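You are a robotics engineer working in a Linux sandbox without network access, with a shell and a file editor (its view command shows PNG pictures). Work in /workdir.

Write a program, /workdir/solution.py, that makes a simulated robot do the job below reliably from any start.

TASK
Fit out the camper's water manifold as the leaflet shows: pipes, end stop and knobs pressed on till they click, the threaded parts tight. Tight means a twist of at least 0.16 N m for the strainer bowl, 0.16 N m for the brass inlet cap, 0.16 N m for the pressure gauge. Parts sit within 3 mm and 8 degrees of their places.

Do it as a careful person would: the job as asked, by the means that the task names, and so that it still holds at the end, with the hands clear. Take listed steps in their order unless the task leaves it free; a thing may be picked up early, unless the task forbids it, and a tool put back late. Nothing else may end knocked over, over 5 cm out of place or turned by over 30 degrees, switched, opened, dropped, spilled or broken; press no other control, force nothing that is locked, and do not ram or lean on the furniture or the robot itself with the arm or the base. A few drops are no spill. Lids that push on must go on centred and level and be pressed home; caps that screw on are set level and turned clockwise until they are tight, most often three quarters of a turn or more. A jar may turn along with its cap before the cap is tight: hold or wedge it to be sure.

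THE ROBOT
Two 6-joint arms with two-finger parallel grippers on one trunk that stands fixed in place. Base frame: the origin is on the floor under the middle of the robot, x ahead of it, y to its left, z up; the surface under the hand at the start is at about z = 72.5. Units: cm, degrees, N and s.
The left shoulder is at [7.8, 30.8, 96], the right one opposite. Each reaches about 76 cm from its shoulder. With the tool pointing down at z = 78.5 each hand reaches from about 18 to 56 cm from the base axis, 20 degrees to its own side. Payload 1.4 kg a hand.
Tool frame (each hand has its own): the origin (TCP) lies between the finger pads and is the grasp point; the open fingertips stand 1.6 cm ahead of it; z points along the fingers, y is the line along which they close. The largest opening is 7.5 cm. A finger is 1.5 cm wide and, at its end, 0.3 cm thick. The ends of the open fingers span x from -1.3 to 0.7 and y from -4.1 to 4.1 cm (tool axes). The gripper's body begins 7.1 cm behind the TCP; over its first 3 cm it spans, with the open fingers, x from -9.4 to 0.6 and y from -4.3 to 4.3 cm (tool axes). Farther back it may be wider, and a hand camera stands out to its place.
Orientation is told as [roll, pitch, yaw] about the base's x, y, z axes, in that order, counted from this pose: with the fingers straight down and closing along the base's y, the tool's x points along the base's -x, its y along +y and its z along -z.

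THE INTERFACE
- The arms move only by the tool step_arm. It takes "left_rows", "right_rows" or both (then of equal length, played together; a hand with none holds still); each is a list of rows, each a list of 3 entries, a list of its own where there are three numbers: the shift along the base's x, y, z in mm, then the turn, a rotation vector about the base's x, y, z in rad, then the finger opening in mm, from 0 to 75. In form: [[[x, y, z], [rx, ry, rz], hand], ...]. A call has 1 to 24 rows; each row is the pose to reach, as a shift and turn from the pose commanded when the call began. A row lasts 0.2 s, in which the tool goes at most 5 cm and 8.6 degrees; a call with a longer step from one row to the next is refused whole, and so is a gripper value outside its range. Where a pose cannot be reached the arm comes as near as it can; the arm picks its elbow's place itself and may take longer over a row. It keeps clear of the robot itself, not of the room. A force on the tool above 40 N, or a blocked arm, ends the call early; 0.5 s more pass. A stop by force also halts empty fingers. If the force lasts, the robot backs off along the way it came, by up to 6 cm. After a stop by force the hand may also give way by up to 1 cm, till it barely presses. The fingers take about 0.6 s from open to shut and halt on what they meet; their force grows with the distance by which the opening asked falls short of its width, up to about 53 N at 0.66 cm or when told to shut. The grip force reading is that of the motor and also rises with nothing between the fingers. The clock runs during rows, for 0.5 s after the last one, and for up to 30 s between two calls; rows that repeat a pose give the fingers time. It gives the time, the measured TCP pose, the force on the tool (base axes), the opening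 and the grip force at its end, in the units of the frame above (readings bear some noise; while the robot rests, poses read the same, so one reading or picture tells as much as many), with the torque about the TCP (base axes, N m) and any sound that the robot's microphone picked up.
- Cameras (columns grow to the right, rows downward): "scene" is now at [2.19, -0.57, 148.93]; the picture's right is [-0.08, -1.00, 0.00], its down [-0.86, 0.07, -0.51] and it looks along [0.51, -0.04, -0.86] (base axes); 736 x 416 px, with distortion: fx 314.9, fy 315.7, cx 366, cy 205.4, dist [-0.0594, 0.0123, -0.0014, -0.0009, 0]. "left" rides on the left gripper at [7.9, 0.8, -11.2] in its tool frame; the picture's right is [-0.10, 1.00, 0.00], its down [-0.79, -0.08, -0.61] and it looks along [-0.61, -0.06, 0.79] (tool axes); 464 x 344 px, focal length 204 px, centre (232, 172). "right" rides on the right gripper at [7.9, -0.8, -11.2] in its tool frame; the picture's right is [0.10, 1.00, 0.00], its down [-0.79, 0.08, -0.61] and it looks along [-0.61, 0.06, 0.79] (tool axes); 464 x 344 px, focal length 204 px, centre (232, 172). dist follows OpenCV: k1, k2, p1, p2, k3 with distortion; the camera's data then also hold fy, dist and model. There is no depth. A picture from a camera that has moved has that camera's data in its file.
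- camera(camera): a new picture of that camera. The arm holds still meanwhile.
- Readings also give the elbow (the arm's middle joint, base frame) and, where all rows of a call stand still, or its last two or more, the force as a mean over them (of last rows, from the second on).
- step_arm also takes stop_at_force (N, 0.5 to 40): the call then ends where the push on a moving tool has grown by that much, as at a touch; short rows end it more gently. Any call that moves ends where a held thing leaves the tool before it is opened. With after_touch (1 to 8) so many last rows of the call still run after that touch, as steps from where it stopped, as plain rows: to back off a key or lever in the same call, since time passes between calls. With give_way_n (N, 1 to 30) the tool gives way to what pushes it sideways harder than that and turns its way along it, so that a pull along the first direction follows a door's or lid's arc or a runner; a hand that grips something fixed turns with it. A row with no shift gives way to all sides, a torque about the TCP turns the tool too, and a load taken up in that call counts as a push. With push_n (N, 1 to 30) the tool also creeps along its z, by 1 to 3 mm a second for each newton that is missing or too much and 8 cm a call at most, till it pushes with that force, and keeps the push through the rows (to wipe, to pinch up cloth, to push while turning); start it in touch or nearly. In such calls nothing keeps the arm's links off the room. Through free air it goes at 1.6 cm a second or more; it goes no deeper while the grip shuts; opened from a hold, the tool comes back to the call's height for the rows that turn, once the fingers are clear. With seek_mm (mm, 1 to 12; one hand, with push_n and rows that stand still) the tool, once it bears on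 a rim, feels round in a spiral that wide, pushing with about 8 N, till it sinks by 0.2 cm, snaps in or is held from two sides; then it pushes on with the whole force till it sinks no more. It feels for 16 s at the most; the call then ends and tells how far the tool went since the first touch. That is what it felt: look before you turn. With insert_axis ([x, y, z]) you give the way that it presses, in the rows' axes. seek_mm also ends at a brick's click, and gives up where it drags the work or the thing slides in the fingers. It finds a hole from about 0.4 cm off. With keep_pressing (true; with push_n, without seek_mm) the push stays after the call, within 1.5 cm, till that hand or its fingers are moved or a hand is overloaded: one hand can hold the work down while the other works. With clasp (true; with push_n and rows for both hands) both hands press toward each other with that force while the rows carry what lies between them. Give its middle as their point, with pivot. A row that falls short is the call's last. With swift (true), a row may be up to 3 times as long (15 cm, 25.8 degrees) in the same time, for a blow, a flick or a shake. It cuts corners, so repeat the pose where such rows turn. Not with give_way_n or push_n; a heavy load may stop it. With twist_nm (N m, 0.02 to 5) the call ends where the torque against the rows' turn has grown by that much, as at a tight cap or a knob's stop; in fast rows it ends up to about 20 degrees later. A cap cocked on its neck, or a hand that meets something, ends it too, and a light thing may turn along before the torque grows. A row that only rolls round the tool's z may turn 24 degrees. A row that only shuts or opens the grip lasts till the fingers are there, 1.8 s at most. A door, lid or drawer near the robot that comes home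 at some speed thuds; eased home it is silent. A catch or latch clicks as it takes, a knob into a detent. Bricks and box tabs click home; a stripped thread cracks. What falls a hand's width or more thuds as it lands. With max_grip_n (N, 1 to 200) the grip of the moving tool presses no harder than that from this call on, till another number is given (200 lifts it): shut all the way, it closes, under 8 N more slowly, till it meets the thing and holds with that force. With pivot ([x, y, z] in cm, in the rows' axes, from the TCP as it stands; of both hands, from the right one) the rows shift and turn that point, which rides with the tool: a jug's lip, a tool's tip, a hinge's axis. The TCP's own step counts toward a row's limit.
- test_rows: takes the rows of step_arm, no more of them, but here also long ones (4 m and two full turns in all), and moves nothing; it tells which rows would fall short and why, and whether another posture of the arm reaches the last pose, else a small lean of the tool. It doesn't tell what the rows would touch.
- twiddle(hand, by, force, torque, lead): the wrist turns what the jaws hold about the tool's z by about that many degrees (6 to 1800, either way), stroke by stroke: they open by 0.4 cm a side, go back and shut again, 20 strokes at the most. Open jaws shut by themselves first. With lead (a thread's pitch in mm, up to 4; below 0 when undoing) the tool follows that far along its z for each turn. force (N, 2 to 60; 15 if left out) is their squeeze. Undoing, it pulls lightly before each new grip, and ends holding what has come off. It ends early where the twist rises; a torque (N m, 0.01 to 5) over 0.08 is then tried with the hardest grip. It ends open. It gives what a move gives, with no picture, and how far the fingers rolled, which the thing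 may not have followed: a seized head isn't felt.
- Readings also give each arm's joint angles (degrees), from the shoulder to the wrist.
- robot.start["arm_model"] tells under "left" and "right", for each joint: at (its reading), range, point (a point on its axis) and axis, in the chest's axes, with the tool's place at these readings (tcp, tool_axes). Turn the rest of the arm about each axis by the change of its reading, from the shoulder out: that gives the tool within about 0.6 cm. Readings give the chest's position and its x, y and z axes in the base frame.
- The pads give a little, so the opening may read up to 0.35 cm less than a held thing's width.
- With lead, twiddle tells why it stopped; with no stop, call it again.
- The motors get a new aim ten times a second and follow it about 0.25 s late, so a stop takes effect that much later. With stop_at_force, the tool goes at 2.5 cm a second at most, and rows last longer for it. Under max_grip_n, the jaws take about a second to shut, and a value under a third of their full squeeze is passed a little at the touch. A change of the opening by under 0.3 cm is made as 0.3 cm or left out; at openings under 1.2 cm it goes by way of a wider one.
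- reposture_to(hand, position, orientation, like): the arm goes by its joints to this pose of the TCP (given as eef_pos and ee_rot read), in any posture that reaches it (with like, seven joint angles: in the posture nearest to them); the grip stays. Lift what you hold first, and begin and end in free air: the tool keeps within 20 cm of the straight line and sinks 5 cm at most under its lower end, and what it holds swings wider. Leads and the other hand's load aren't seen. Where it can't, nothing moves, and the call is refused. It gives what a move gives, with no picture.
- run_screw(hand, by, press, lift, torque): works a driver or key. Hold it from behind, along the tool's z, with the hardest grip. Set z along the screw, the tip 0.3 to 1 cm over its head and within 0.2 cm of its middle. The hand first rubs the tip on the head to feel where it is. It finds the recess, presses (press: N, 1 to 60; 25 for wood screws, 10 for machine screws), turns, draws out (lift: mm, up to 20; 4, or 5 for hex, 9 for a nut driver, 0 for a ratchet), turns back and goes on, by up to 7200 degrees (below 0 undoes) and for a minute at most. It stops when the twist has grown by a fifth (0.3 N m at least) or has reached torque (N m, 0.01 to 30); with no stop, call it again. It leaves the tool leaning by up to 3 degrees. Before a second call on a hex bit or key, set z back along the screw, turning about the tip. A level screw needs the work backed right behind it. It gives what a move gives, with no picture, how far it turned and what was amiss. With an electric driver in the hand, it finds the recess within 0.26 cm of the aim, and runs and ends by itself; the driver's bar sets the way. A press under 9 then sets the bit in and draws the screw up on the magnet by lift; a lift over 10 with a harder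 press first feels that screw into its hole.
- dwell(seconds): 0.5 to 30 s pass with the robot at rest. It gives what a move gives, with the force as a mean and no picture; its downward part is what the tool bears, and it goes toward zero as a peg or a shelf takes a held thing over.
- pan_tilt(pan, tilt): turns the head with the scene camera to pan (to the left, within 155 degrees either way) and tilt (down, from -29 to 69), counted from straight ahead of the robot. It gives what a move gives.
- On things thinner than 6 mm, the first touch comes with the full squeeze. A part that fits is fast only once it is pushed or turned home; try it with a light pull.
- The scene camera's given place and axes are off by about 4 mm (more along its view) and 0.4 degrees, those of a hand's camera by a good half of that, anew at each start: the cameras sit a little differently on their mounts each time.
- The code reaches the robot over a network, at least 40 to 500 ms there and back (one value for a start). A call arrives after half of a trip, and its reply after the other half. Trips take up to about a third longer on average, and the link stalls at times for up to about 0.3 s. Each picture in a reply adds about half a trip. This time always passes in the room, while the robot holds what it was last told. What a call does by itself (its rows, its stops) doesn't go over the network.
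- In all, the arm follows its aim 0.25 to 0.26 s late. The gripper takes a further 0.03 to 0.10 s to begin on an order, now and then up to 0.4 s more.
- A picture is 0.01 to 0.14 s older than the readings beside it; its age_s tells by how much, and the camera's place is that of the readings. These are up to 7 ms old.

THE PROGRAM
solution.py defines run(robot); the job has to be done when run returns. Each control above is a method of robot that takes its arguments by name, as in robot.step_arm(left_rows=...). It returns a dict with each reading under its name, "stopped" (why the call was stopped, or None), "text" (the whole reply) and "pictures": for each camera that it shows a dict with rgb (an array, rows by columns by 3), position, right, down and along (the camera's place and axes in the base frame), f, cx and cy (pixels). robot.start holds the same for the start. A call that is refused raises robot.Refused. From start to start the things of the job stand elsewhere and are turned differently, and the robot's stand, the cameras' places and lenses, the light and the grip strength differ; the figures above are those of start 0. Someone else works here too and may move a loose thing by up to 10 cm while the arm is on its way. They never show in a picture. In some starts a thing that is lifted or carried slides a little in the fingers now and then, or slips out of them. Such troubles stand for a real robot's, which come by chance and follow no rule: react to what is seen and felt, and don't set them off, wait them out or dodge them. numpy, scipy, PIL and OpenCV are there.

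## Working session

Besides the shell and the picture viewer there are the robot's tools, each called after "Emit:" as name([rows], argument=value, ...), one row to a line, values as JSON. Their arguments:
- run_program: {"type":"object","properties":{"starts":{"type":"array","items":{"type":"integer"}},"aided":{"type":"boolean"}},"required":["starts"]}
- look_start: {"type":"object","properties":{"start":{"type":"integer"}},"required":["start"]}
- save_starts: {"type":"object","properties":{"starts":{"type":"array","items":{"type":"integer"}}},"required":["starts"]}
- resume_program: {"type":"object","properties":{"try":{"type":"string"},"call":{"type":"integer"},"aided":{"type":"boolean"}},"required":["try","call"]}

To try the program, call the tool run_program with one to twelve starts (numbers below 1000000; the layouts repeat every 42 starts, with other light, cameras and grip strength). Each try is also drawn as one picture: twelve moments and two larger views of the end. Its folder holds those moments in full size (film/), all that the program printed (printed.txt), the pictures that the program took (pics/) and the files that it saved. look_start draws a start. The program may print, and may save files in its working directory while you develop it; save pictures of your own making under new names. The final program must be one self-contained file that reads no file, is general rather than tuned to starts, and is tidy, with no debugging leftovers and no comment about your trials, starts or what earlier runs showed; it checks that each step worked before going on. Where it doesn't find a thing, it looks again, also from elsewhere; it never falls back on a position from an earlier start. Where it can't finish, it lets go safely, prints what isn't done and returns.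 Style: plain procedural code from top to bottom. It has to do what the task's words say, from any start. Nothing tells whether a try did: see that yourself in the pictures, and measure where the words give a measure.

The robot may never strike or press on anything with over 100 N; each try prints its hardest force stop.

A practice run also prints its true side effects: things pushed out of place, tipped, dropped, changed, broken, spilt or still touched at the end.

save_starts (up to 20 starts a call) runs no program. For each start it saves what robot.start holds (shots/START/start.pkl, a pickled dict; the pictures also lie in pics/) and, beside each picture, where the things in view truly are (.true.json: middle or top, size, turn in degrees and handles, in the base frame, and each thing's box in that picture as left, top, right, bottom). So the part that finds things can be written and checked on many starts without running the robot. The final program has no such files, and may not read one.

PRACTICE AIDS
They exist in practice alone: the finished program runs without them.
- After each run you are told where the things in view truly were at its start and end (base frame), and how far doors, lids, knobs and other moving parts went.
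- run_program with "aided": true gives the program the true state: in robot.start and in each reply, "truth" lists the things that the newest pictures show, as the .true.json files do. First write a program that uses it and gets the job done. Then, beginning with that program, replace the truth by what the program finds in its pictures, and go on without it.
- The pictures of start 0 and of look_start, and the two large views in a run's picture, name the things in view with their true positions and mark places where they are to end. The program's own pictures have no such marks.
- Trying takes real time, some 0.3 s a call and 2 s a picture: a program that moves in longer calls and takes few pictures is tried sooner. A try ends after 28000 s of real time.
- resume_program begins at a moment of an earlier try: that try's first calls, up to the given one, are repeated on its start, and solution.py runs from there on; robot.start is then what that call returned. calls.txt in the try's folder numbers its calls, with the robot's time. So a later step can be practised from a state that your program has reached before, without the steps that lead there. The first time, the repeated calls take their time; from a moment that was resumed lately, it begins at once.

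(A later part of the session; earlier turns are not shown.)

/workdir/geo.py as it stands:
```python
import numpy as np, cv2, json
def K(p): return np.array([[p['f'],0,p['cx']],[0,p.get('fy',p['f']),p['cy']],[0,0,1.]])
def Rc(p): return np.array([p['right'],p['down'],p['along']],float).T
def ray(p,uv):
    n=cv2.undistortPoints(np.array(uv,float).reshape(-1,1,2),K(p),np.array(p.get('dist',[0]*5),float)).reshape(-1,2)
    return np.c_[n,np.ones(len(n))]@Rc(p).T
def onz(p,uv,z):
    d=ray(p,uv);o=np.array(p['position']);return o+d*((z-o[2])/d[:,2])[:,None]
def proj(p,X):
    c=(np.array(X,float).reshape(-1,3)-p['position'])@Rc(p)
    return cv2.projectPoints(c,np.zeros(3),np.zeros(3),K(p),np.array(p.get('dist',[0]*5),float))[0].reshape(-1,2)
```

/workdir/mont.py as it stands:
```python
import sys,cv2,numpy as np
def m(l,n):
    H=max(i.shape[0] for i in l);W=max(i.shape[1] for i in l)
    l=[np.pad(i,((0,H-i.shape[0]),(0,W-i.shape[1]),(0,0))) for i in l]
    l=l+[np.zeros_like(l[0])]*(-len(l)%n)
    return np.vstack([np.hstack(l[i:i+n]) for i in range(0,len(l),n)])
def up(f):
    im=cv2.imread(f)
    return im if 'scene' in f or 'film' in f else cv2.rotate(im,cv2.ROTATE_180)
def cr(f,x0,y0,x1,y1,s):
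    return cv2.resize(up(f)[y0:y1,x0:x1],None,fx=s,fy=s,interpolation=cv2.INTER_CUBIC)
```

View /workdir/tmp/m.png

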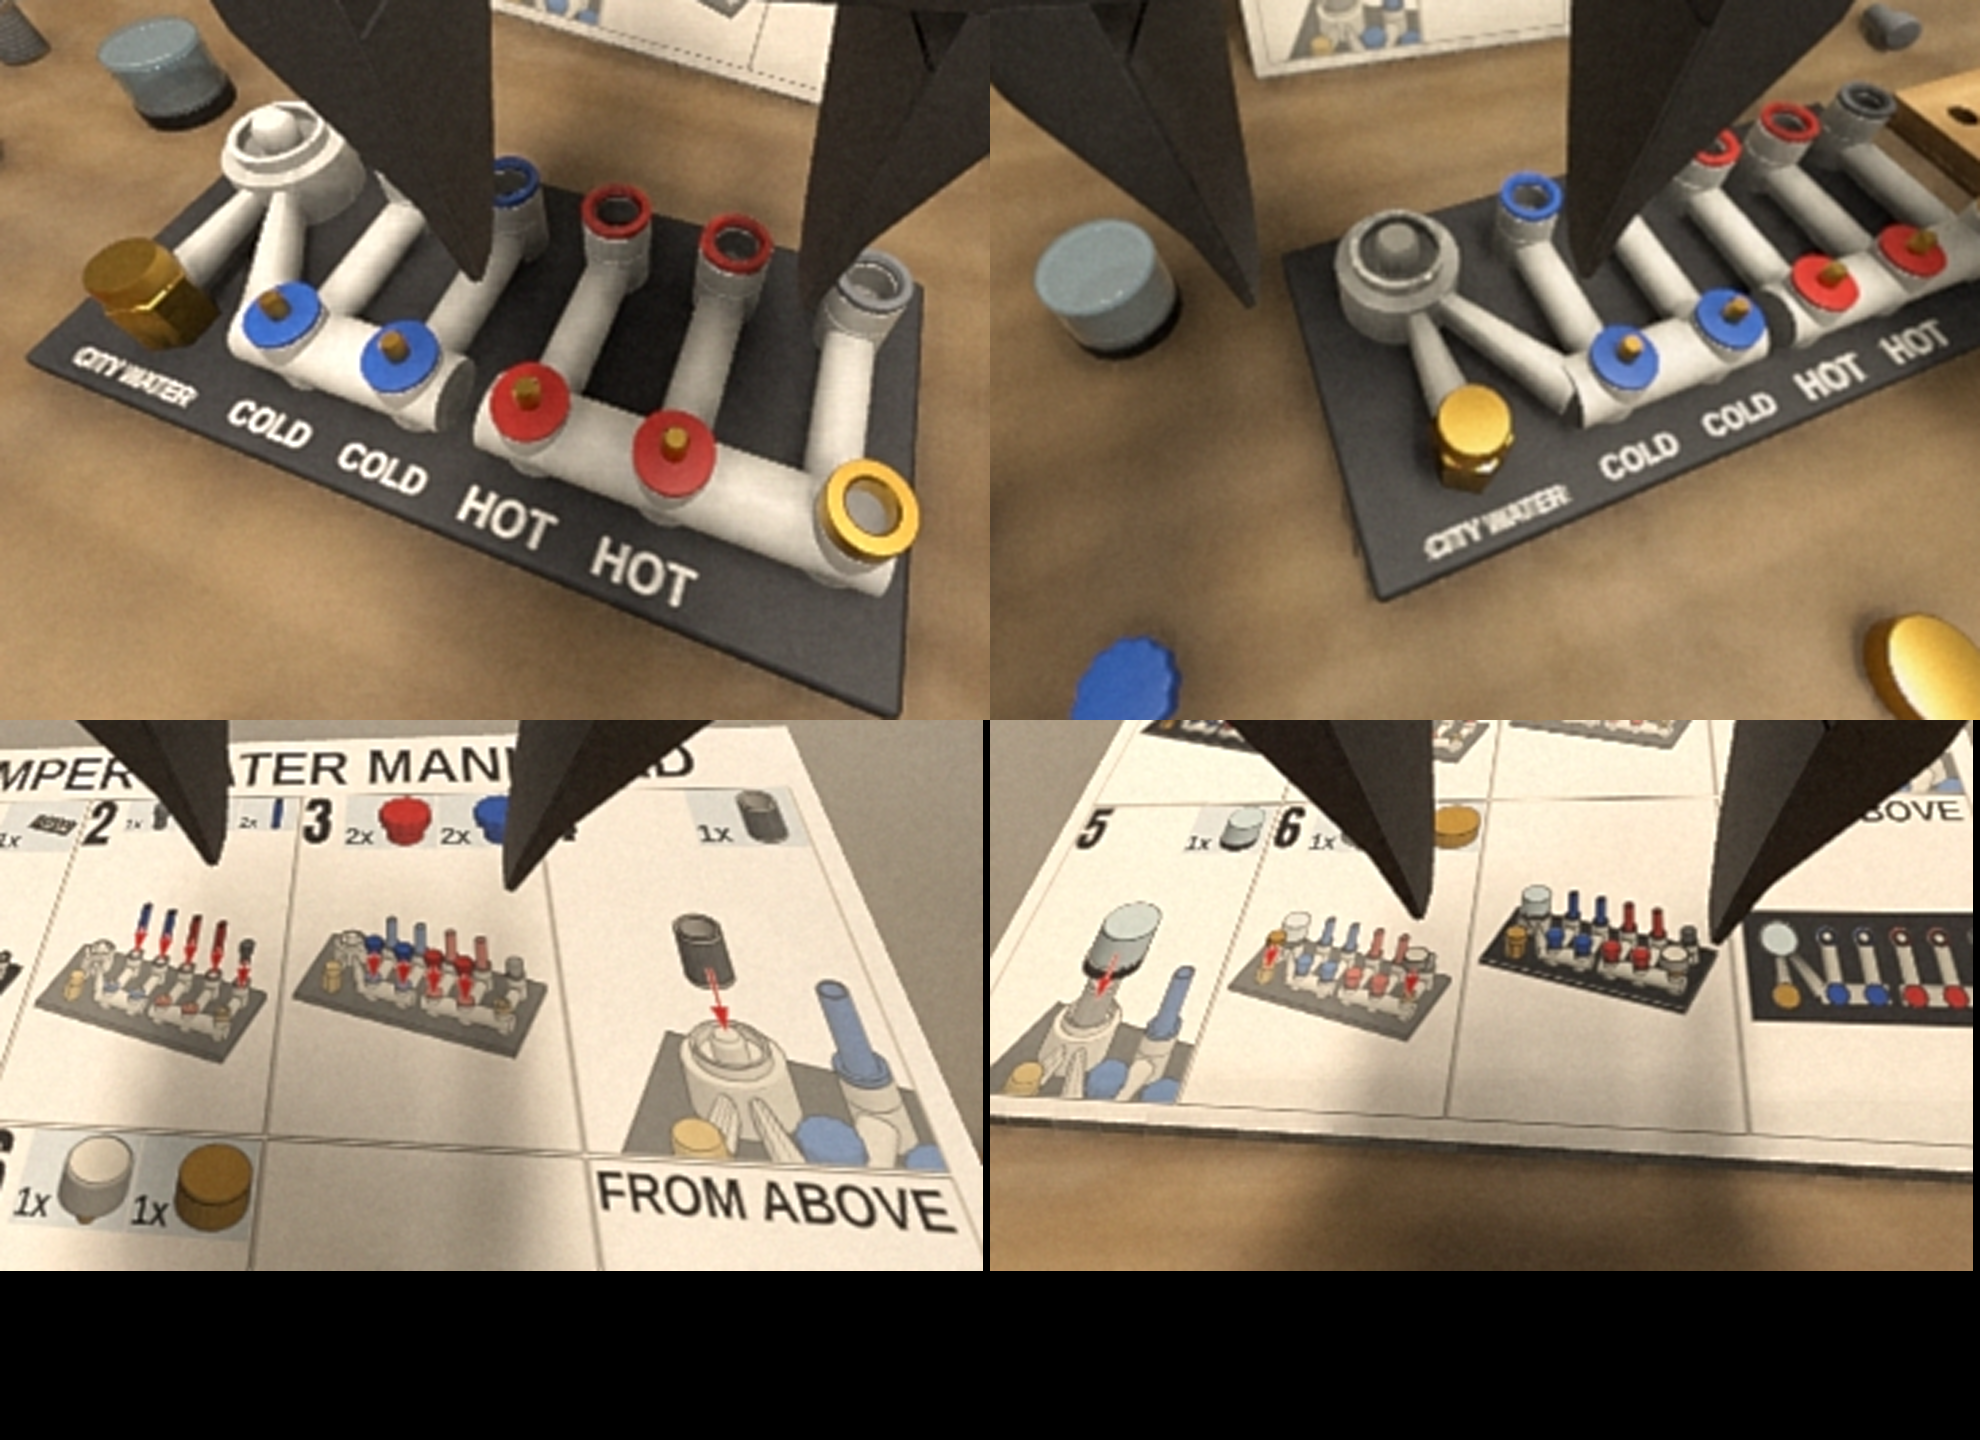

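```bash
cd /workdir; cat > ba0.py <<'E'
from geo import *
from scipy.optimize import least_squares
from scipy.spatial.transform import Rotation as Rot
np.set_printoptions(precision=2,suppress=True,linewidth=150)
d='runs/004_start0/pics/'
def h(o,x0,y0,off=0): return {k:(463-(x0+(u-off+.5)/3-.5),343-(y0+(v+.5)/3-.5)) for k,(u,v) in o.items()}
obs=[(json.load(open(d+'025_right.json')),h(dict(d1=(282,316),d2=(400,357),d3=(530,401),d4=(674,453),g=(873,508),c2=(512,181),c3=(617,210),c4=(736,243),c5=(874,281),b=(125,271),s=(275,120),fl=(28,355),fr=(901,713),br=(925,288)),20,100)),
(json.load(open(d+'007_left.json')),h(dict(d1=(1624,358),d2=(1730,320),d3=(1825,285),d4=(1912,253),c1=(1531,195),c4=(1790,122),c5=(1866,101),b=(1474,418),s=(1398,237),fl=(1378,597),bl=(1283,259)),90,100,990)),
(json.load(open(d+'000_scene.json')),{k:(230+(u+.5)/4-.5,20+(v+.5)/4-.5) for k,(u,v) in dict(d1=(511,740),d2=(582,734),d3=(653,729),d4=(722,725),g=(806,711),c1=(503,637),c2=(571,633),c3=(638,627),c4=(707,623),c5=(776,618),b=(417,748),s=(411,650),bl=(352,640),br=(800,608),fr=(840,790),fl=(352,825)).items()})]
names=list(obs[2][1])
X0=onz(obs[2][0],list(obs[2][1].values()),76)
def cam(p,e):
    q=dict(p);R=Rot.from_rotvec(e[3:]).as_matrix()
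    q['position']=np.array(p['position'])+e[:3]
    for k in('right','down','along'):q[k]=R@p[k]
    return q
def res(x):
    X=dict(zip(names,x[18:].reshape(-1,3)));r=[]
    for i,(p,o) in enumerate(obs):
        r+=list((proj(cam(p,x[6*i:6*i+6]),[X[k] for k in o])-.5-np.array(list(o.values()))).ravel())
    r+=list(x[12:15]/.4)+list(x[15:18]/.007)
    c=(X['fl']+X['fr']+X['bl']+X['br'])/4
    r+=[(c[0]-49.3)*3,(c[1]+7)*10,(X['fl'][1]-X['fr'][1]-33)*10,(X['fl'][0]-X['fr'][0])*10]+[(X[k][2]-c[2])*10 for k in('fl','fr','bl','br')]
    return r
s=least_squares(res,np.r_[np.zeros(18),X0.ravel()])
print(np.std(s.fun))
for i in range(3):print(s.x[6*i:6*i+3],np.degrees(s.x[6*i+3:6*i+6]))
for n,x in zip(names,s.x[18:].reshape(-1,3)):print(n,x-[49.3,-7,72.5])
E
python3 ba0.py; python3 - <<'E'
import pickle
l=pickle.load(open('/workdir/runs/004_start0/log.pkl','rb'))
print({k:v for k,v in l[0].items() if k not in('pictures','truth')}); print(l[0]['truth'][:2] if isinstance(l[0]['truth'],list) else l[0]['truth'])
E
```

```text
0.22398826280474174
[-0.43  0.69  0.07] [-0.79 -1.44  0.81]
[-1.51 -0.65 -0.63] [-0.83 -2.46  5.76]
[ 0.13  0.2  -0.  ] [ 0.24 -0.18  0.14]
d1 [-4.11  5.66  4.84]
d2 [-4.1   0.95  4.87]
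d3 [-4.04 -3.74  4.82]
d4 [-4.   -8.5   4.68]
g [ -3.94 -14.11   5.62]
c1 [3.75 5.62 5.63]
c2 [4.06 0.87 5.21]
c3 [ 3.87 -3.77  5.48]
c4 [ 3.78 -8.5   5.59]
c5 [  3.91 -13.52   5.42]
b [-4.52 11.85  5.25]
s [ 3.49 11.87  5.63]
bl [ 7.43 16.58  1.35]
br [  7.53 -16.61   1.35]
fr [ -7.66 -16.51   1.35]
fl [-7.66 16.5   1.35]
{'stopped': None, 'text': 'taken', 'taken': ''}
[{'name': 'strainer screen', 'centre': [57.3, 30.2, 74.3], 'size': [2.6, 2.6, 3.6], 'yaw': -94.0, 'tilt': 0, 'foot_top_z': [72.5, 76.1]}, {'name': 'blue pipe', 'centre': [41.6, -29.5, 76.3], 'size': [1.6, 1.6, 6.5], 'yaw': -91.0, 'tilt': 0, 'foot_top_z': [73.1, 79.6]}]
```

```bash
cd /workdir; cat > x_base.py <<'E'
import numpy as np, pickle, cv2, time
from scipy.spatial.transform import Rotation as Rot
np.set_printoptions(precision=2,suppress=True,linewidth=170)
DOWN=np.diag([-1.,1,-1])
SIDE={'left':1,'right':-1}
def rot(v): return Rot.from_rotvec(v).as_matrix()
def rx(a): return rot([a,0,0])
def ry(a): return rot([0,a,0])
def rz(a): return rot([0,0,a])
def ori(r,p,y): return Rot.from_euler('xyz',[r,p,y],degrees=True).as_matrix()@DOWN
def fk(h,q):
    R=rz(q[0]);p=np.array([6,30*SIDE[h],96.])+R@[2,0,0]
    R=R@ry(q[1]);p=p+R@[0,0,26.4]
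    R=R@ry(q[2]);p=p+R@[24.5,0,6]
    R=R@ry(q[3]);p=p+R@[0,0,-7.4]
    R=R@rx(q[4])@rz(q[5])
    return p+R@[-4.4,0,-16.63],R@DOWN
LO=np.radians([-148,-88,-76.24,-178,-88,-118]);HI=np.radians([148,118,85,-2,88,118])
def ik(h,p,R):
    w=p-R@[4.4,0,16.63]-[6,30*SIDE[h],96]
    q1=np.arctan2(w[1],w[0])
    a,q5,q6=Rot.from_matrix(rz(-q1)@R@DOWN).as_euler('YXZ')
    v=rz(-q1)@w-[2,0,0]+ry(a)@[0,0,7.4]
    L=np.hypot(24.5,6);c=(v@v-26.4**2-L*L)/(2*26.4*L)
    if abs(c)>1: return None
    e=np.arccos(c);q2=np.arctan2(v[0],v[2])-np.arctan2(L*np.sin(e),26.4+L*c)
    q3=e-np.arctan2(24.5,6)
    q=np.array([q1,q2,q3,a-q2-q3,q5,q6])
    return q if np.all(q>LO) and np.all(q<HI) else None
def qread(r,h):
    j=r[h+'_joint angles'];s=SIDE[h]
    return np.radians([-s*j[0],j[1],j[3]-90,j[4]-90,s*(j[5]-90),s*j[6]])
def pose(r,h): return np.array(r[h+'_eef_pos']),ori(*r[h+'_ee_rot'])
def aim(h,p,tilt,dyaw=0,roll=0):
    a=np.arctan2(p[1]-30*SIDE[h],p[0]-6)
    return np.array(p,float),rz(a+np.radians(dyaw))@ry(-np.radians(tilt))@rz(np.radians(roll))@DOWN
class X:
    def __init__(s,robot):
        s.robot=robot;s.last=robot.start;s.cmd={h:pose(robot.start,h) for h in SIDE};s.log=[];s.w={h:75 for h in SIDE}
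    def rows(s,h,poses,**k):
        for i in range(0,len(poses),24):
            p0,R0=s.cmd[h]
            rows=[[list((p-p0)*10),list(Rot.from_matrix(R@R0.T).as_rotvec()),s.w[h]] for p,R in poses[i:i+24]]
            r=s.robot.step_arm(**{h+'_rows':rows},**k);s.cmd[h]=poses[i:i+24][-1];s.last=r
            s.log.append(dict(kind='move',h=h,cmd=s.cmd[h],r=r))
            extra=[l for l in r['text'].split('\n') if not l.startswith(('left','right','chest','head','time'))]
            if extra or r['stopped']: print('   >>',r['stopped'],extra)
        return r
    def go(s,h,p,R,hold=1,**k):
        q0=ik(h,*s.cmd[h]);q1=ik(h,p,R)
        if q1 is None: print('unreach',p);return None
        n=1
        while True:
            ps=[fk(h,q0+(q1-q0)*i/n) for i in range(n+1)]
            if all(np.linalg.norm(a[0]-b[0])<4 and Rot.from_matrix(a[1]@b[1].T).magnitude()<.14 for a,b in zip(ps,ps[1:])): break
            n+=1
        return s.rows(h,ps[1:]+[ps[-1]]*hold,**k)
    def pic(s,c):
        r=s.robot.camera(camera=c);s.log.append(dict(kind='pic',h=c,pic=r['pictures'][c],r=s.last,truth=r.get('truth')));return r
    def save(s): pickle.dump(s.log,open('log.pkl','wb'))
E
cat > x1.py <<'E'
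def run(robot):
    x=X(robot)
    T={t['name']:t for t in robot.start['truth']}
    c=np.array(T['manifold panel']['centre'])*[1,1,0]
    for h in SIDE: print(np.degrees(ik(h,*x.cmd[h])),np.degrees(qread(robot.start,h)))
    park={h:aim(h,[12,52*SIDE[h],100],0) for h in SIDE}
    for h in SIDE: x.go(h,*park[h])
    x.pic('scene')
    for h in SIDE:
        s=SIDE[h]
        x.go(h,*aim(h,c+[-10,10*s,95],10));x.pic(h)
        for d,t,y,ro in [([0,5,90],20,0,0),([8,0,88],35,0,0),([6,10,84],25,0,0),([4,2,83],40,0,0),([-3,8,82],15,0,0),([-2,12,82],20,40,0),([0,10,83],30,-40,0),([2,5,85],45,-30,0),([0,12,84],10,0,60),([0,12,84],10,0,-70),([-2,-2,83],30,10,0),([8,14,83],25,20,0)]:
            if x.go(h,*aim(h,c+np.array(d)*[1,s,1],t,y*s,ro*s)): x.pic(h)
        x.go(h,*aim(h,[40,25*s,92],10))
        for p,t in [([35,20,86],0),([45,30,86],10),([55,35,86],25),([62,25,86],45),([35,0,86],15)]:
            if x.go(h,*aim(h,np.array(p)*[1,s,1],t)): x.pic(h)
        if h=='left':
            p,R=aim(h,c+[3,8,88],35)
            x.go(h,p,R)
            for ax in range(3):
                for d in [1,2,3,4,6,8,10,14,13,12,11,10,8,6,4,2,0]:
                    r=x.rows(h,[(p+np.eye(3)[ax]*d/10,R)])
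                    print(ax,d,(pose(r,h)[0]-p)*10,np.degrees(ik(h,*pose(r,h))-ik(h,*x.cmd[h])),r[h+'_contact_force'],r[h+'_moment'])
        x.go(h,*park[h])
    x.save()
E
cat x_base.py x1.py > solution.py
```

```text
(no output)
```

Emit:
run_program(starts=[3,17,8], aided=true)

```text
start 3: the program ran to its end; ended at 181 s after 131 calls; force stops 0; side effects: none; picture: runs/005_start3/film.png
truly, at the start (base frame, cm): strainer screen middle [64.1, 24.2, 74.3], turned -42.0 degrees; blue pipe middle [40.8, -23.7, 76.3], turned -75.0 degrees; blue valve knob middle [36.4, 25.6, 73.6], turned -80.0 degrees; blue pipe middle [46.0, -22.2, 76.3], turned -75.0 degrees; blue valve knob middle [30.9, 30.1, 73.6], turned -90.0 degrees; red pipe middle [42.5, -30.0, 76.3], turned -75.0 degrees; red valve knob middle [57.6, 29.4, 73.6], turned -117.0 degrees; red pipe middle [47.8, -28.6, 76.3], turned -75.0 degrees; red valve knob middle [47.2, 30.4, 73.6], turned -80.0 degrees; end stop middle [61.3, 9.3, 73.5], turned -92.0 degrees; strainer bowl middle [34.9, 16.9, 74.7], turned 144.0 degrees; brass inlet cap middle [35.0, 0.6, 73.2], turned 101.0 degrees; pressure gauge middle [36.7, -28.3, 74.1], turned 28.0 degrees; manifold panel middle [49.4, 3.0, 75.4], turned -90.0 degrees; parts board middle [46.9, -25.4, 73.5], turned -75.0 degrees
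truly, at the end (base frame, cm): strainer screen middle [64.1, 24.2, 74.3], turned -42.0 degrees; blue pipe middle [40.8, -23.7, 76.3], turned -75.0 degrees; blue valve knob middle [36.4, 25.6, 73.6], turned -80.0 degrees; blue pipe middle [46.0, -22.2, 76.3], turned -75.0 degrees; blue valve knob middle [30.9, 30.1, 73.6], turned -90.0 degrees; red pipe middle [42.5, -30.0, 76.3], turned -75.0 degrees; red valve knob middle [57.6, 29.4, 73.6], turned -117.0 degrees; red pipe middle [47.8, -28.6, 76.3], turned -75.0 degrees; red valve knob middle [47.2, 30.4, 73.6], turned -80.0 degrees; end stop middle [61.3, 9.3, 73.5], turned -92.0 degrees; strainer bowl middle [34.9, 16.9, 74.7], turned 144.0 degrees; brass inlet cap middle [35.0, 0.6, 73.2], turned 101.0 degrees; pressure gauge middle [36.7, -28.3, 74.1], turned 28.0 degrees; pump head middle [37.5, -60.0, 75.0], turned -90.0 degrees
15  1.   -0.34  0.33  0.51  0.41] [3.3, -0.9, -0.5] [0.03, 0.03, 0.02]
1 12 [-1.1 12.9 -7. ] [-0.07  0.92 -0.19  0.26  0.47  0.35] [3.0, -2.0, 0.2] [0.04, 0.06, 0.01]
1 11 [-1.1 12.7 -6.9] [ 0.04  0.85 -0.11  0.25  0.35  0.18] [0.1, -0.1, 0.4] [0.01, 0.04, 0.06]
1 10 [-1.7 11.1 -6.7] [-0.05  0.77 -0.02  0.25  0.34  0.17] [-0.6, 0.3, -0.1] [0.03, 0.05, -0.01]
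1 8 [-1.8 10.9 -6.6] [ 0.16  0.6   0.22  0.18  0.22 -0.01] [0.2, 0.7, -0.4] [-0.01, 0.05, -0.01]
1 6 [-2.5  9.4 -6.5] [ 0.2   0.42  0.48  0.1   0.13 -0.12] [2.2, -0.4, -0.7] [0.04, 0.04, -0.02]
1 4 [-3.   7.5 -6.4] [ 0.24  0.3   0.64  0.06 -0.05 -0.23] [-1.2, 0.4, -0.4] [0.02, 0.0, -0.02]
1 2 [-2.3  5.1 -5.1] [ 0.26  0.17  0.67 -0.13 -0.16 -0.25] [-2.0, 1.4, -0.5] [0.0, -0.03, -0.05]
1 0 [-2.6  2.1 -3.8] [ 0.17 -0.05  0.78 -0.23 -0.21 -0.16] [-1.5, 0.4, -0.8] [-0.01, -0.03, -0.05]
2 1 [-1.6  1.3 -2.5] [ 0.16  0.04  0.64 -0.39 -0.31 -0.16] [-1.1, 0.9, 0.1] [-0.02, 0.0, -0.04]
2 2 [-1.1  0.7 -1.4] [ 0.11  0.11  0.55 -0.46 -0.28 -0.12] [0.4, 1.5, -1.0] [0.0, -0.01, -0.03]
2 3 [-1.   0.8 -1.3] [ 0.13  0.19  0.65 -0.64 -0.29 -0.13] [-1.3, 0.6, -0.4] [0.0, -0.04, -0.04]
2 4 [-1.2  0.8 -1.1] [ 0.12  0.27  0.66 -0.64 -0.28 -0.12] [-1.3, 1.0, -1.0] [-0.03, -0.04, -0.07]
2 6 [-1.8  1.1 -0.4] [ 0.12  0.36  0.76 -0.61 -0.29 -0.13] [-0.7, 0.4, -0.3] [-0.05, -0.01, -0.02]
2 8 [-1.3  0.9  1.1] [ 0.12  0.5   0.65 -0.65 -0.29 -0.13] [1.8, 0.2, -1.2] [-0.02, -0.07, -0.06]
2 10 [-1.9  1.6  1.2] [ 0.18  0.66  0.72 -0.58 -0.32 -0.17] [-1.2, 0.5, -1.3] [-0.04, -0.03, 0.02]
2 14 [-2.4  2.5  3.5] [ 0.25  0.8   0.78 -0.48 -0.3  -0.15] [-1.8, 1.1, -2.8] [-0.03, -0.03, -0.04]
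2 13 [-2.7  1.5  3.6] [ 0.13  0.75  0.6  -0.25 -0.29 -0.13] [1.7, -0.4, -1.0] [-0.03, 0.02, -0.02]
2 12 [-2.6  1.4  3.6] [ 0.12  0.71  0.41 -0.03 -0.28 -0.13] [-0.1, 0.8, -1.0] [-0.04, 0.0, -0.05]
2 11 [-2.6  1.4  3.6] [ 0.12  0.65  0.28  0.17 -0.28 -0.13] [-0.4, 0.3, -1.1] [0.03, 0.0, -0.01]
2 10 [-2.6  1.2  3.8] [ 0.1   0.52  0.25  0.24 -0.27 -0.11] [1.8, -0.9, 0.5] [0.01, 0.02, -0.01]
2 8 [-1.5  0.9  4.2] [ 0.11  0.46 -0.15  0.49 -0.28 -0.12] [1.5, -0.5, -0.3] [0.0, 0.03, -0.04]
2 6 [-0.7  0.3  4.5] [ 0.08  0.29 -0.32  0.52 -0.26 -0.09] [1.6, -1.3, 0.3] [0.02, 0.03, -0.03]
2 4 [0.1 0.5 4. ] [ 0.14  0.12 -0.28  0.36 -0.3  -0.14] [2.7, -1.3, 1.2] [0.01, 0.07, -0.03]
2 2 [-0.2  0.4  3.2] [ 0.12 -0.01 -0.35  0.56 -0.29 -0.12] [2.8, -1.1, 0.9] [-0.01, 0.04, -0.02]
2 0 [ 0.8 -0.2  2.7] [ 0.09 -0.09 -0.46  0.45 -0.27 -0.1 ] [1.7, -0.5, 0.5] [0.03, 0.06, -0.03]

start 17: the program ran to its end; ended at 165 s after 132 calls; force stops 0; side effects: none; picture: runs/005_start17/film.png
truly, at the start (base frame, cm): strainer screen middle [50.3, 26.6, 74.3], turned -1.0 degrees; blue pipe middle [51.8, -27.8, 76.3], turned -125.0 degrees; blue valve knob middle [30.3, 19.2, 73.6], turned -119.0 degrees; blue pipe middle [56.2, -30.9, 76.3], turned -125.0 degrees; blue valve knob middle [33.3, 29.0, 73.6], turned 178.0 degrees; red pipe middle [48.0, -33.2, 76.3], turned -125.0 degrees; red valve knob middle [37.5, 15.0, 73.6], turned -124.0 degrees; red pipe middle [52.4, -36.3, 76.3], turned -125.0 degrees; red valve knob middle [49.5, 37.8, 73.6], turned -107.0 degrees; end stop middle [63.1, -10.6, 73.5], turned 128.0 degrees; strainer bowl middle [30.1, 1.7, 74.7], turned -162.0 degrees; brass inlet cap middle [37.0, 0.0, 73.2], turned 51.0 degrees; pressure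 gauge middle [26.9, -33.5, 74.2], turned -47.0 degrees; pump head middle [37.5, -65.0, 75.0], turned -90.0 degrees; manifold panel middle [49.3, -2.0, 75.4], turned -90.0 degrees; furred valve plate middle [49.5, -66.0, 73.1], turned -90.0 degrees
truly, at the end (base frame, cm): strainer screen middle [50.3, 26.6, 74.3], turned -1.0 degrees; blue pipe middle [51.8, -27.8, 76.3], turned -125.0 degrees; blue valve knob middle [30.3, 19.2, 73.6], turned -119.0 degrees; blue pipe middle [56.2, -30.9, 76.3], turned -125.0 degrees; blue valve knob middle [33.3, 29.0, 73.6], turned 178.0 degrees; red pipe middle [48.0, -33.2, 76.3], turned -125.0 degrees; red valve knob middle [37.5, 15.0, 73.6], turned -124.0 degrees; red pipe middle [52.4, -36.3, 76.3], turned -125.0 degrees; red valve knob middle [49.5, 37.8, 73.6], turned -107.0 degrees; end stop middle [63.1, -10.6, 73.5], turned 128.0 degrees; strainer bowl middle [30.1, 1.7, 74.7], turned -162.0 degrees; brass inlet cap middle [37.0, 0.0, 73.2], turned 51.0 degrees; pressure gauge middle [26.9, -33.5, 74.2], turned -47.0 degrees; pump head middle [37.5, -65.0, 75.0], turned -90.0 degrees
25  0.83 -0.42  0.58  0.37  0.36] [2.9, -2.0, 0.1] [-0.01, 0.02, 0.05]
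1 12 [-1.8 12.2 -5.7] [-0.15  0.74 -0.28  0.53  0.31  0.27] [1.9, -0.8, 0.8] [0.06, 0.02, 0.03]
1 11 [-1.9 12.  -5.7] [-0.06  0.65 -0.12  0.47  0.26  0.2 ] [1.2, -0.7, 0.0] [0.02, 0.02, 0.05]
1 10 [-1.9 11.9 -5.6] [0.04 0.55 0.01 0.43 0.21 0.12] [1.8, -0.5, -1.0] [0.01, 0.01, 0.05]
1 8 [-2.3 10.7 -5.6] [ 0.13  0.4   0.27  0.34  0.04 -0.12] [0.3, -1.0, -0.1] [0.03, 0.0, -0.01]
1 6 [-2.5  9.9 -5.6] [ 0.25  0.24  0.53  0.24 -0.03 -0.22] [-1.2, 0.3, -1.1] [0.01, 0.05, -0.01]
1 4 [-2.   8.4 -4.2] [ 0.34  0.04  0.6   0.16 -0.08 -0.28] [-4.2, 1.9, -0.8] [-0.03, -0.04, -0.04]
1 2 [-0.4  4.6 -0.6] [ 0.26 -0.15  0.31  0.04 -0.15 -0.22] [-2.1, 1.8, -1.3] [-0.03, -0.01, -0.01]
1 0 [-0.5  1.9  0.6] [ 0.22 -0.33  0.4  -0.07 -0.22 -0.18] [-2.6, 2.2, -0.3] [-0.02, -0.01, -0.03]
2 1 [-0.5  1.9  0.7] [ 0.22 -0.27  0.52 -0.25 -0.22 -0.18] [-1.9, 0.8, 0.0] [-0.01, 0.0, -0.01]
2 2 [-0.1  1.5  1.9] [ 0.2  -0.24  0.46 -0.32 -0.21 -0.16] [-0.6, 1.1, 0.2] [-0.04, -0.06, -0.04]
2 3 [-0.3  1.5  2. ] [ 0.18 -0.15  0.48 -0.33 -0.21 -0.15] [-2.1, 2.1, -0.5] [-0.01, -0.04, -0.04]
2 4 [-0.5  1.6  2.3] [ 0.2  -0.08  0.49 -0.31 -0.27 -0.24] [-3.0, 2.0, -0.7] [-0.01, -0.01, -0.04]
2 6 [-0.9  2.1  2.3] [ 0.27 -0.01  0.81 -0.6  -0.41 -0.3 ] [-0.3, 0.3, -0.4] [-0.01, -0.04, 0.0]
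2 8 [-0.6  1.8  3.9] [ 0.24  0.17  0.56 -0.43 -0.33 -0.19] [-2.6, 1.6, -0.8] [-0.02, -0.04, -0.05]
2 10 [-1.   1.9  4.8] [ 0.24  0.3   0.53 -0.32 -0.39 -0.28] [-0.1, 0.7, -1.3] [-0.03, -0.02, -0.02]
2 14 [-1.6  2.4  5.7] [ 0.24  0.52  0.76 -0.48 -0.34 -0.2 ] [-0.7, 0.5, -1.2] [-0.05, -0.02, -0.04]
2 13 [-1.4  2.1  6. ] [ 0.24  0.45  0.62 -0.37 -0.39 -0.28] [-0.7, 1.0, -1.0] [-0.04, -0.03, -0.03]
2 12 [-1.4  2.   6. ] [ 0.22  0.4   0.46 -0.16 -0.38 -0.27] [-1.1, 1.1, -0.9] [0.0, -0.03, -0.03]
2 11 [-1.3  2.   6.1] [ 0.23  0.36  0.27  0.07 -0.39 -0.27] [-0.3, 1.1, 0.1] [-0.01, -0.01, -0.03]
2 10 [-1.3  1.9  6.1] [ 0.22  0.31  0.11  0.27 -0.38 -0.26] [-0.8, 0.9, -0.4] [0.0, -0.01, -0.04]
2 8 [-1.6  1.4  6. ] [ 0.13  0.19 -0.14  0.64 -0.28 -0.11] [-1.1, 1.6, 0.6] [-0.01, 0.01, -0.01]
2 6 [-0.8  1.   6.5] [ 0.14  0.09 -0.48  0.88 -0.28 -0.11] [0.6, -0.4, -0.1] [-0.02, 0.05, -0.03]
2 4 [0.3 0.5 7.2] [ 0.14 -0.11 -0.62  0.83 -0.28 -0.12] [1.3, 0.4, -0.1] [0.02, 0.05, 0.01]
2 2 [1.2 0.1 7.2] [ 0.15 -0.24 -0.75  0.79 -0.29 -0.12] [1.5, -0.6, 1.5] [0.04, 0.05, -0.02]
2 0 [1.1 0.1 5.6] [ 0.15 -0.29 -0.76  0.85 -0.28 -0.12] [1.3, -0.5, 0.7] [0.04, 0.05, -0.04]

start 8: the program ran to its end; ended at 144 s after 122 calls; force stops 0; side effects: none; picture: runs/005_start8/film.png
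truly, at the start (base frame, cm): strainer screen middle [67.4, 2.9, 74.3], turned -111.0 degrees; blue pipe middle [40.3, -27.0, 76.3], turned -93.0 degrees; blue pipe middle [45.7, -27.3, 76.3], turned -93.0 degrees; blue valve knob middle [57.8, 31.0, 73.6], turned 28.0 degrees; red pipe middle [40.0, -33.6, 76.3], turned -93.0 degrees; red valve knob middle [37.2, 21.7, 73.6], turned -125.0 degrees; red pipe middle [45.3, -33.9, 76.3], turned -93.0 degrees; red valve knob middle [46.9, 33.0, 73.6], turned -43.0 degrees; end stop middle [66.2, -16.5, 73.5], turned -156.0 degrees; strainer bowl middle [39.1, 33.7, 74.7], turned -70.0 degrees; brass inlet cap middle [40.5, 7.2, 73.2], turned -57.0 degrees; pressure gauge middle [69.1, -32.3, 74.2], turned 73.0 degrees; manifold panel middle [54.3, -2.0, 75.4], turned -90.0 degrees; pump head middle [42.5, -65.0, 75.0], turned -90.0 degrees; parts board middle [45.5, -30.6, 73.5], turned -93.0 degrees
truly, at the end (base frame, cm): strainer screen middle [67.4, 2.9, 74.3], turned -111.0 degrees; blue pipe middle [40.3, -27.0, 76.3], turned -93.0 degrees; blue valve knob middle [48.6, 24.8, 73.6], turned 139.0 degrees; blue pipe middle [45.7, -27.3, 76.3], turned -93.0 degrees; blue valve knob middle [57.8, 31.0, 73.6], turned 28.0 degrees; red pipe middle [40.0, -33.6, 76.3], turned -93.0 degrees; red valve knob middle [37.2, 21.7, 73.6], turned -125.0 degrees; red pipe middle [45.3, -33.9, 76.3], turned -93.0 degrees; red valve knob middle [46.9, 33.0, 73.6], turned -43.0 degrees; end stop middle [66.2, -16.5, 73.5], turned -156.0 degrees; strainer bowl middle [39.1, 33.7, 74.7], turned -70.0 degrees; brass inlet cap middle [40.5, 7.2, 73.2], turned -57.0 degrees; pressure gauge middle [69.1, -32.3, 74.2], turned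 73.0 degrees; pump head middle [42.5, -65.0, 75.0], turned -90.0 degrees
 1.12 -0.59  0.67  0.25  0.32] [2.3, -1.4, -0.5] [0.0, 0.03, 0.03]
1 12 [-1.7 12.9 -8. ] [-0.02  1.01 -0.42  0.61  0.19  0.23] [3.2, -1.7, 0.4] [0.03, 0.0, 0.02]
1 11 [-2.  12.3 -7.9] [ 0.01  0.88 -0.23  0.54  0.17  0.21] [2.7, -2.3, -0.6] [0.02, 0.06, 0.03]
1 10 [-2.3 11.5 -7.9] [ 0.02  0.79 -0.06  0.47  0.1   0.11] [2.4, -0.8, -1.0] [0.02, -0.01, 0.0]
1 8 [-2.6 10.8 -7.8] [ 0.16  0.57  0.31  0.32 -0.03 -0.08] [-0.7, 0.8, -0.8] [0.01, 0.02, -0.04]
1 6 [-1.9  9.5 -6.8] [ 0.26  0.42  0.42  0.16 -0.1  -0.16] [-5.3, 2.9, -1.7] [-0.01, -0.01, -0.02]
1 4 [-1.4  7.5 -5. ] [ 0.3   0.16  0.58 -0.04 -0.18 -0.27] [-1.7, 0.8, -0.4] [-0.03, -0.01, -0.03]
1 2 [-0.3  4.7 -2.3] [ 0.3   0.01  0.39 -0.1  -0.29 -0.27] [-6.5, 2.9, -1.2] [-0.01, -0.04, -0.08]
1 0 [0.2 2.3 0.4] [ 0.31 -0.33  0.54 -0.31 -0.4  -0.28] [-0.3, 1.0, -1.1] [-0.02, 0.0, -0.04]
2 1 [0.1 2.4 0.6] [ 0.32 -0.24  0.52 -0.28 -0.4  -0.29] [-2.2, 2.5, -1.7] [-0.04, -0.02, -0.04]
2 2 [0.1 2.5 1.1] [ 0.33 -0.23  0.62 -0.38 -0.41 -0.29] [-2.7, 0.5, 0.2] [-0.05, -0.02, -0.05]
2 3 [-0.1  2.5  1. ] [ 0.32 -0.14  0.67 -0.42 -0.4  -0.29] [-1.7, 2.8, -0.6] [-0.03, -0.04, -0.03]
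2 4 [0.6 2.2 3.4] [ 0.32 -0.19  0.51 -0.42 -0.4  -0.29] [-2.0, 1.4, -0.1] [-0.04, -0.04, -0.06]
2 6 [0.6 2.  4.7] [ 0.3  -0.04  0.36 -0.32 -0.39 -0.27] [-3.0, 1.8, -0.3] [-0.02, -0.02, -0.03]
2 8 [0.2 2.1 5.4] [ 0.31 -0.01  0.56 -0.46 -0.45 -0.36] [-2.4, 1.0, -0.5] [0.01, -0.06, -0.05]
2 10 [0.  2.5 6.4] [ 0.32  0.13  0.47 -0.3  -0.4  -0.29] [-5.8, 3.0, -1.9] [-0.01, -0.04, 0.02]
2 14 [-0.3  2.1  9. ] [ 0.28  0.24  0.55 -0.39 -0.43 -0.34] [-3.3, 0.7, -1.4] [0.0, -0.04, -0.04]
2 13 [-0.3  2.   9.1] [ 0.27  0.12  0.56 -0.38 -0.43 -0.33] [0.3, -0.1, 0.2] [-0.04, -0.01, -0.02]
2 12 [-0.3  2.   9. ] [ 0.27  0.09  0.4  -0.19 -0.43 -0.33] [1.2, 0.4, -0.4] [-0.02, 0.02, -0.01]
2 11 [-0.3  2.   8.9] [ 0.27  0.06  0.25 -0.01 -0.43 -0.33] [-1.6, 1.6, -0.4] [-0.01, -0.03, -0.04]
2 10 [-0.3  1.9  8.9] [ 0.26  0.05  0.05  0.21 -0.42 -0.32] [-1.0, 1.3, 0.1] [0.01, 0.0, -0.01]
2 8 [-0.1  1.6  9.3] [ 0.24 -0.05 -0.29  0.54 -0.41 -0.3 ] [3.5, -1.7, 0.0] [0.01, 0.08, -0.05]
2 6 [0.6 1.3 9.5] [ 0.24 -0.12 -0.6   0.71 -0.41 -0.3 ] [2.0, -0.5, 1.0] [0.0, 0.05, 0.0]
2 4 [0.8 1.1 7.9] [ 0.22 -0.16 -0.56  0.63 -0.34 -0.2 ] [2.0, -1.0, 0.3] [0.03, 0.04, -0.05]
2 2 [0.6 1.4 6.2] [ 0.24 -0.17 -0.67  0.83 -0.35 -0.22] [2.2, -0.5, 0.7] [-0.04, 0.02, -0.05]
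2 0 [0.8 1.1 5.1] [ 0.22 -0.32 -0.51  0.64 -0.34 -0.2 ] [-0.1, 0.1, 1.4] [-0.03, 0.01, -0.04]
unreach [62.3 -2.  88. ]
```

```bash
cd /workdir; head -3 runs/005_start3/printed.txt; python3 - <<'E'
from mont import *
import pickle
l=pickle.load(open('runs/005_start3/log.pkl','rb'))
P=[e for e in l if e['kind']=='pic' and e['h']!='scene']
ims=[np.ascontiguousarray(e['pic']['rgb'][::-1,::-1,::-1]) for e in P]
for i,im in enumerate(ims): cv2.putText(im,str(i),(5,100),0,.8,(0,255,0),2)
cv2.imwrite('tmp/m.png',cv2.resize(m([i[70:] for i in ims],6),None,fx=.68,fy=.68,interpolation=cv2.INTER_AREA))
E
```

```text
[-17.09  14.45   4.1  -18.94   0.43  16.99] [-17.   14.5   4.1 -18.9   0.4  17. ]
[ 42.72  13.83  -1.83 -12.33   0.51 -42.52] [ 42.8  13.8  -1.8 -12.4   0.5 -42.5]
0 1 [-4.   0.9 -6.2] [-0.13  0.24  0.61  0.35  0.06  0.08] [-2.3, 0.9, 0.2] [0.0, 0.05, -0.01]
```

View /workdir/tmp/m.png

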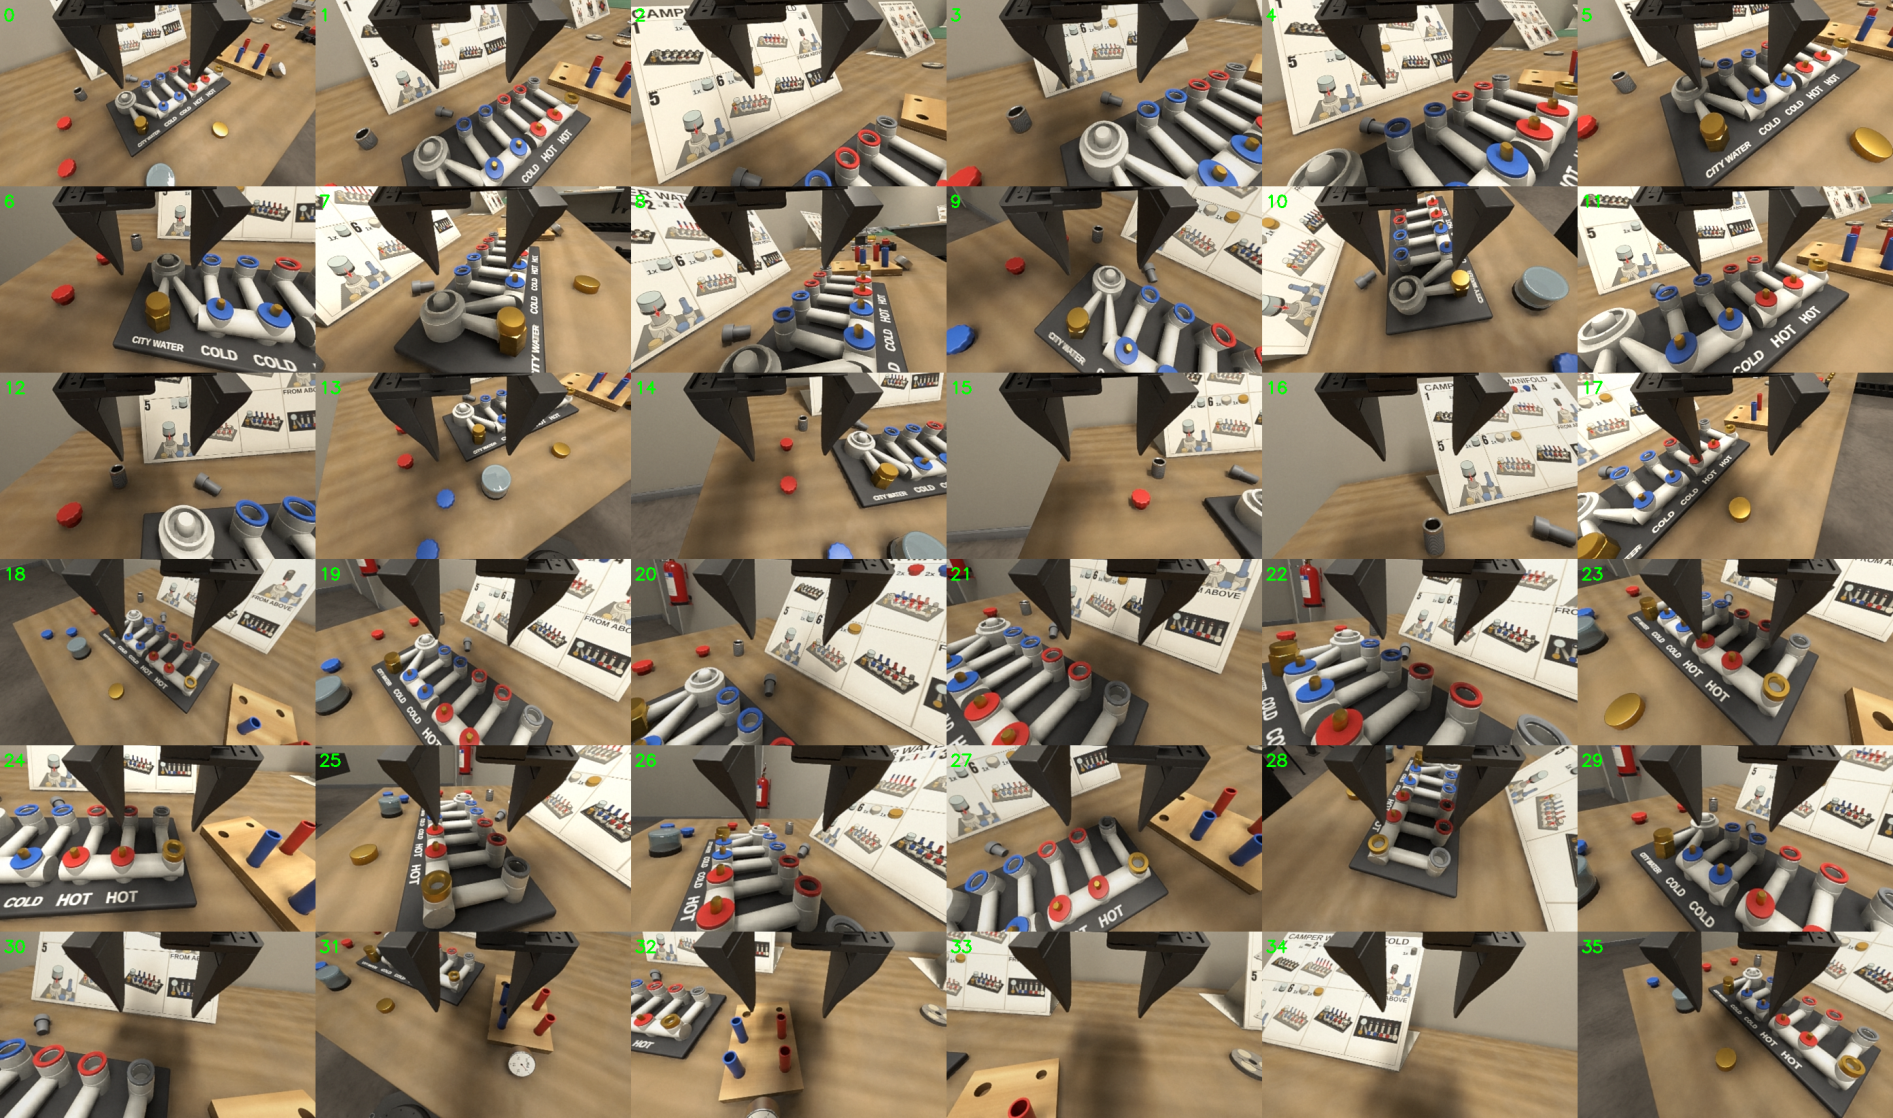

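```bash
cd /workdir; python3 - <<'E'
from mont import *
import pickle
l=pickle.load(open('runs/005_start3/log.pkl','rb'))
P=[e for e in l if e['kind']=='pic' and e['h']!='scene']
ims=[np.ascontiguousarray(e['pic']['rgb'][::-1,::-1,::-1]) for e in P]
def c(i,x0,y0,x1,y1,s): return cv2.resize(ims[i][y0:y1,x0:x1],None,fx=s,fy=s,interpolation=cv2.INTER_CUBIC)
cv2.imwrite('tmp/m.png',m([c(11,0,184,232,344,3.6),c(7,110,184,342,344,3.6),c(22,0,144,232,304,3.6),c(25,130,184,362,344,3.6)],2))
E
```

```text
(no output)
```

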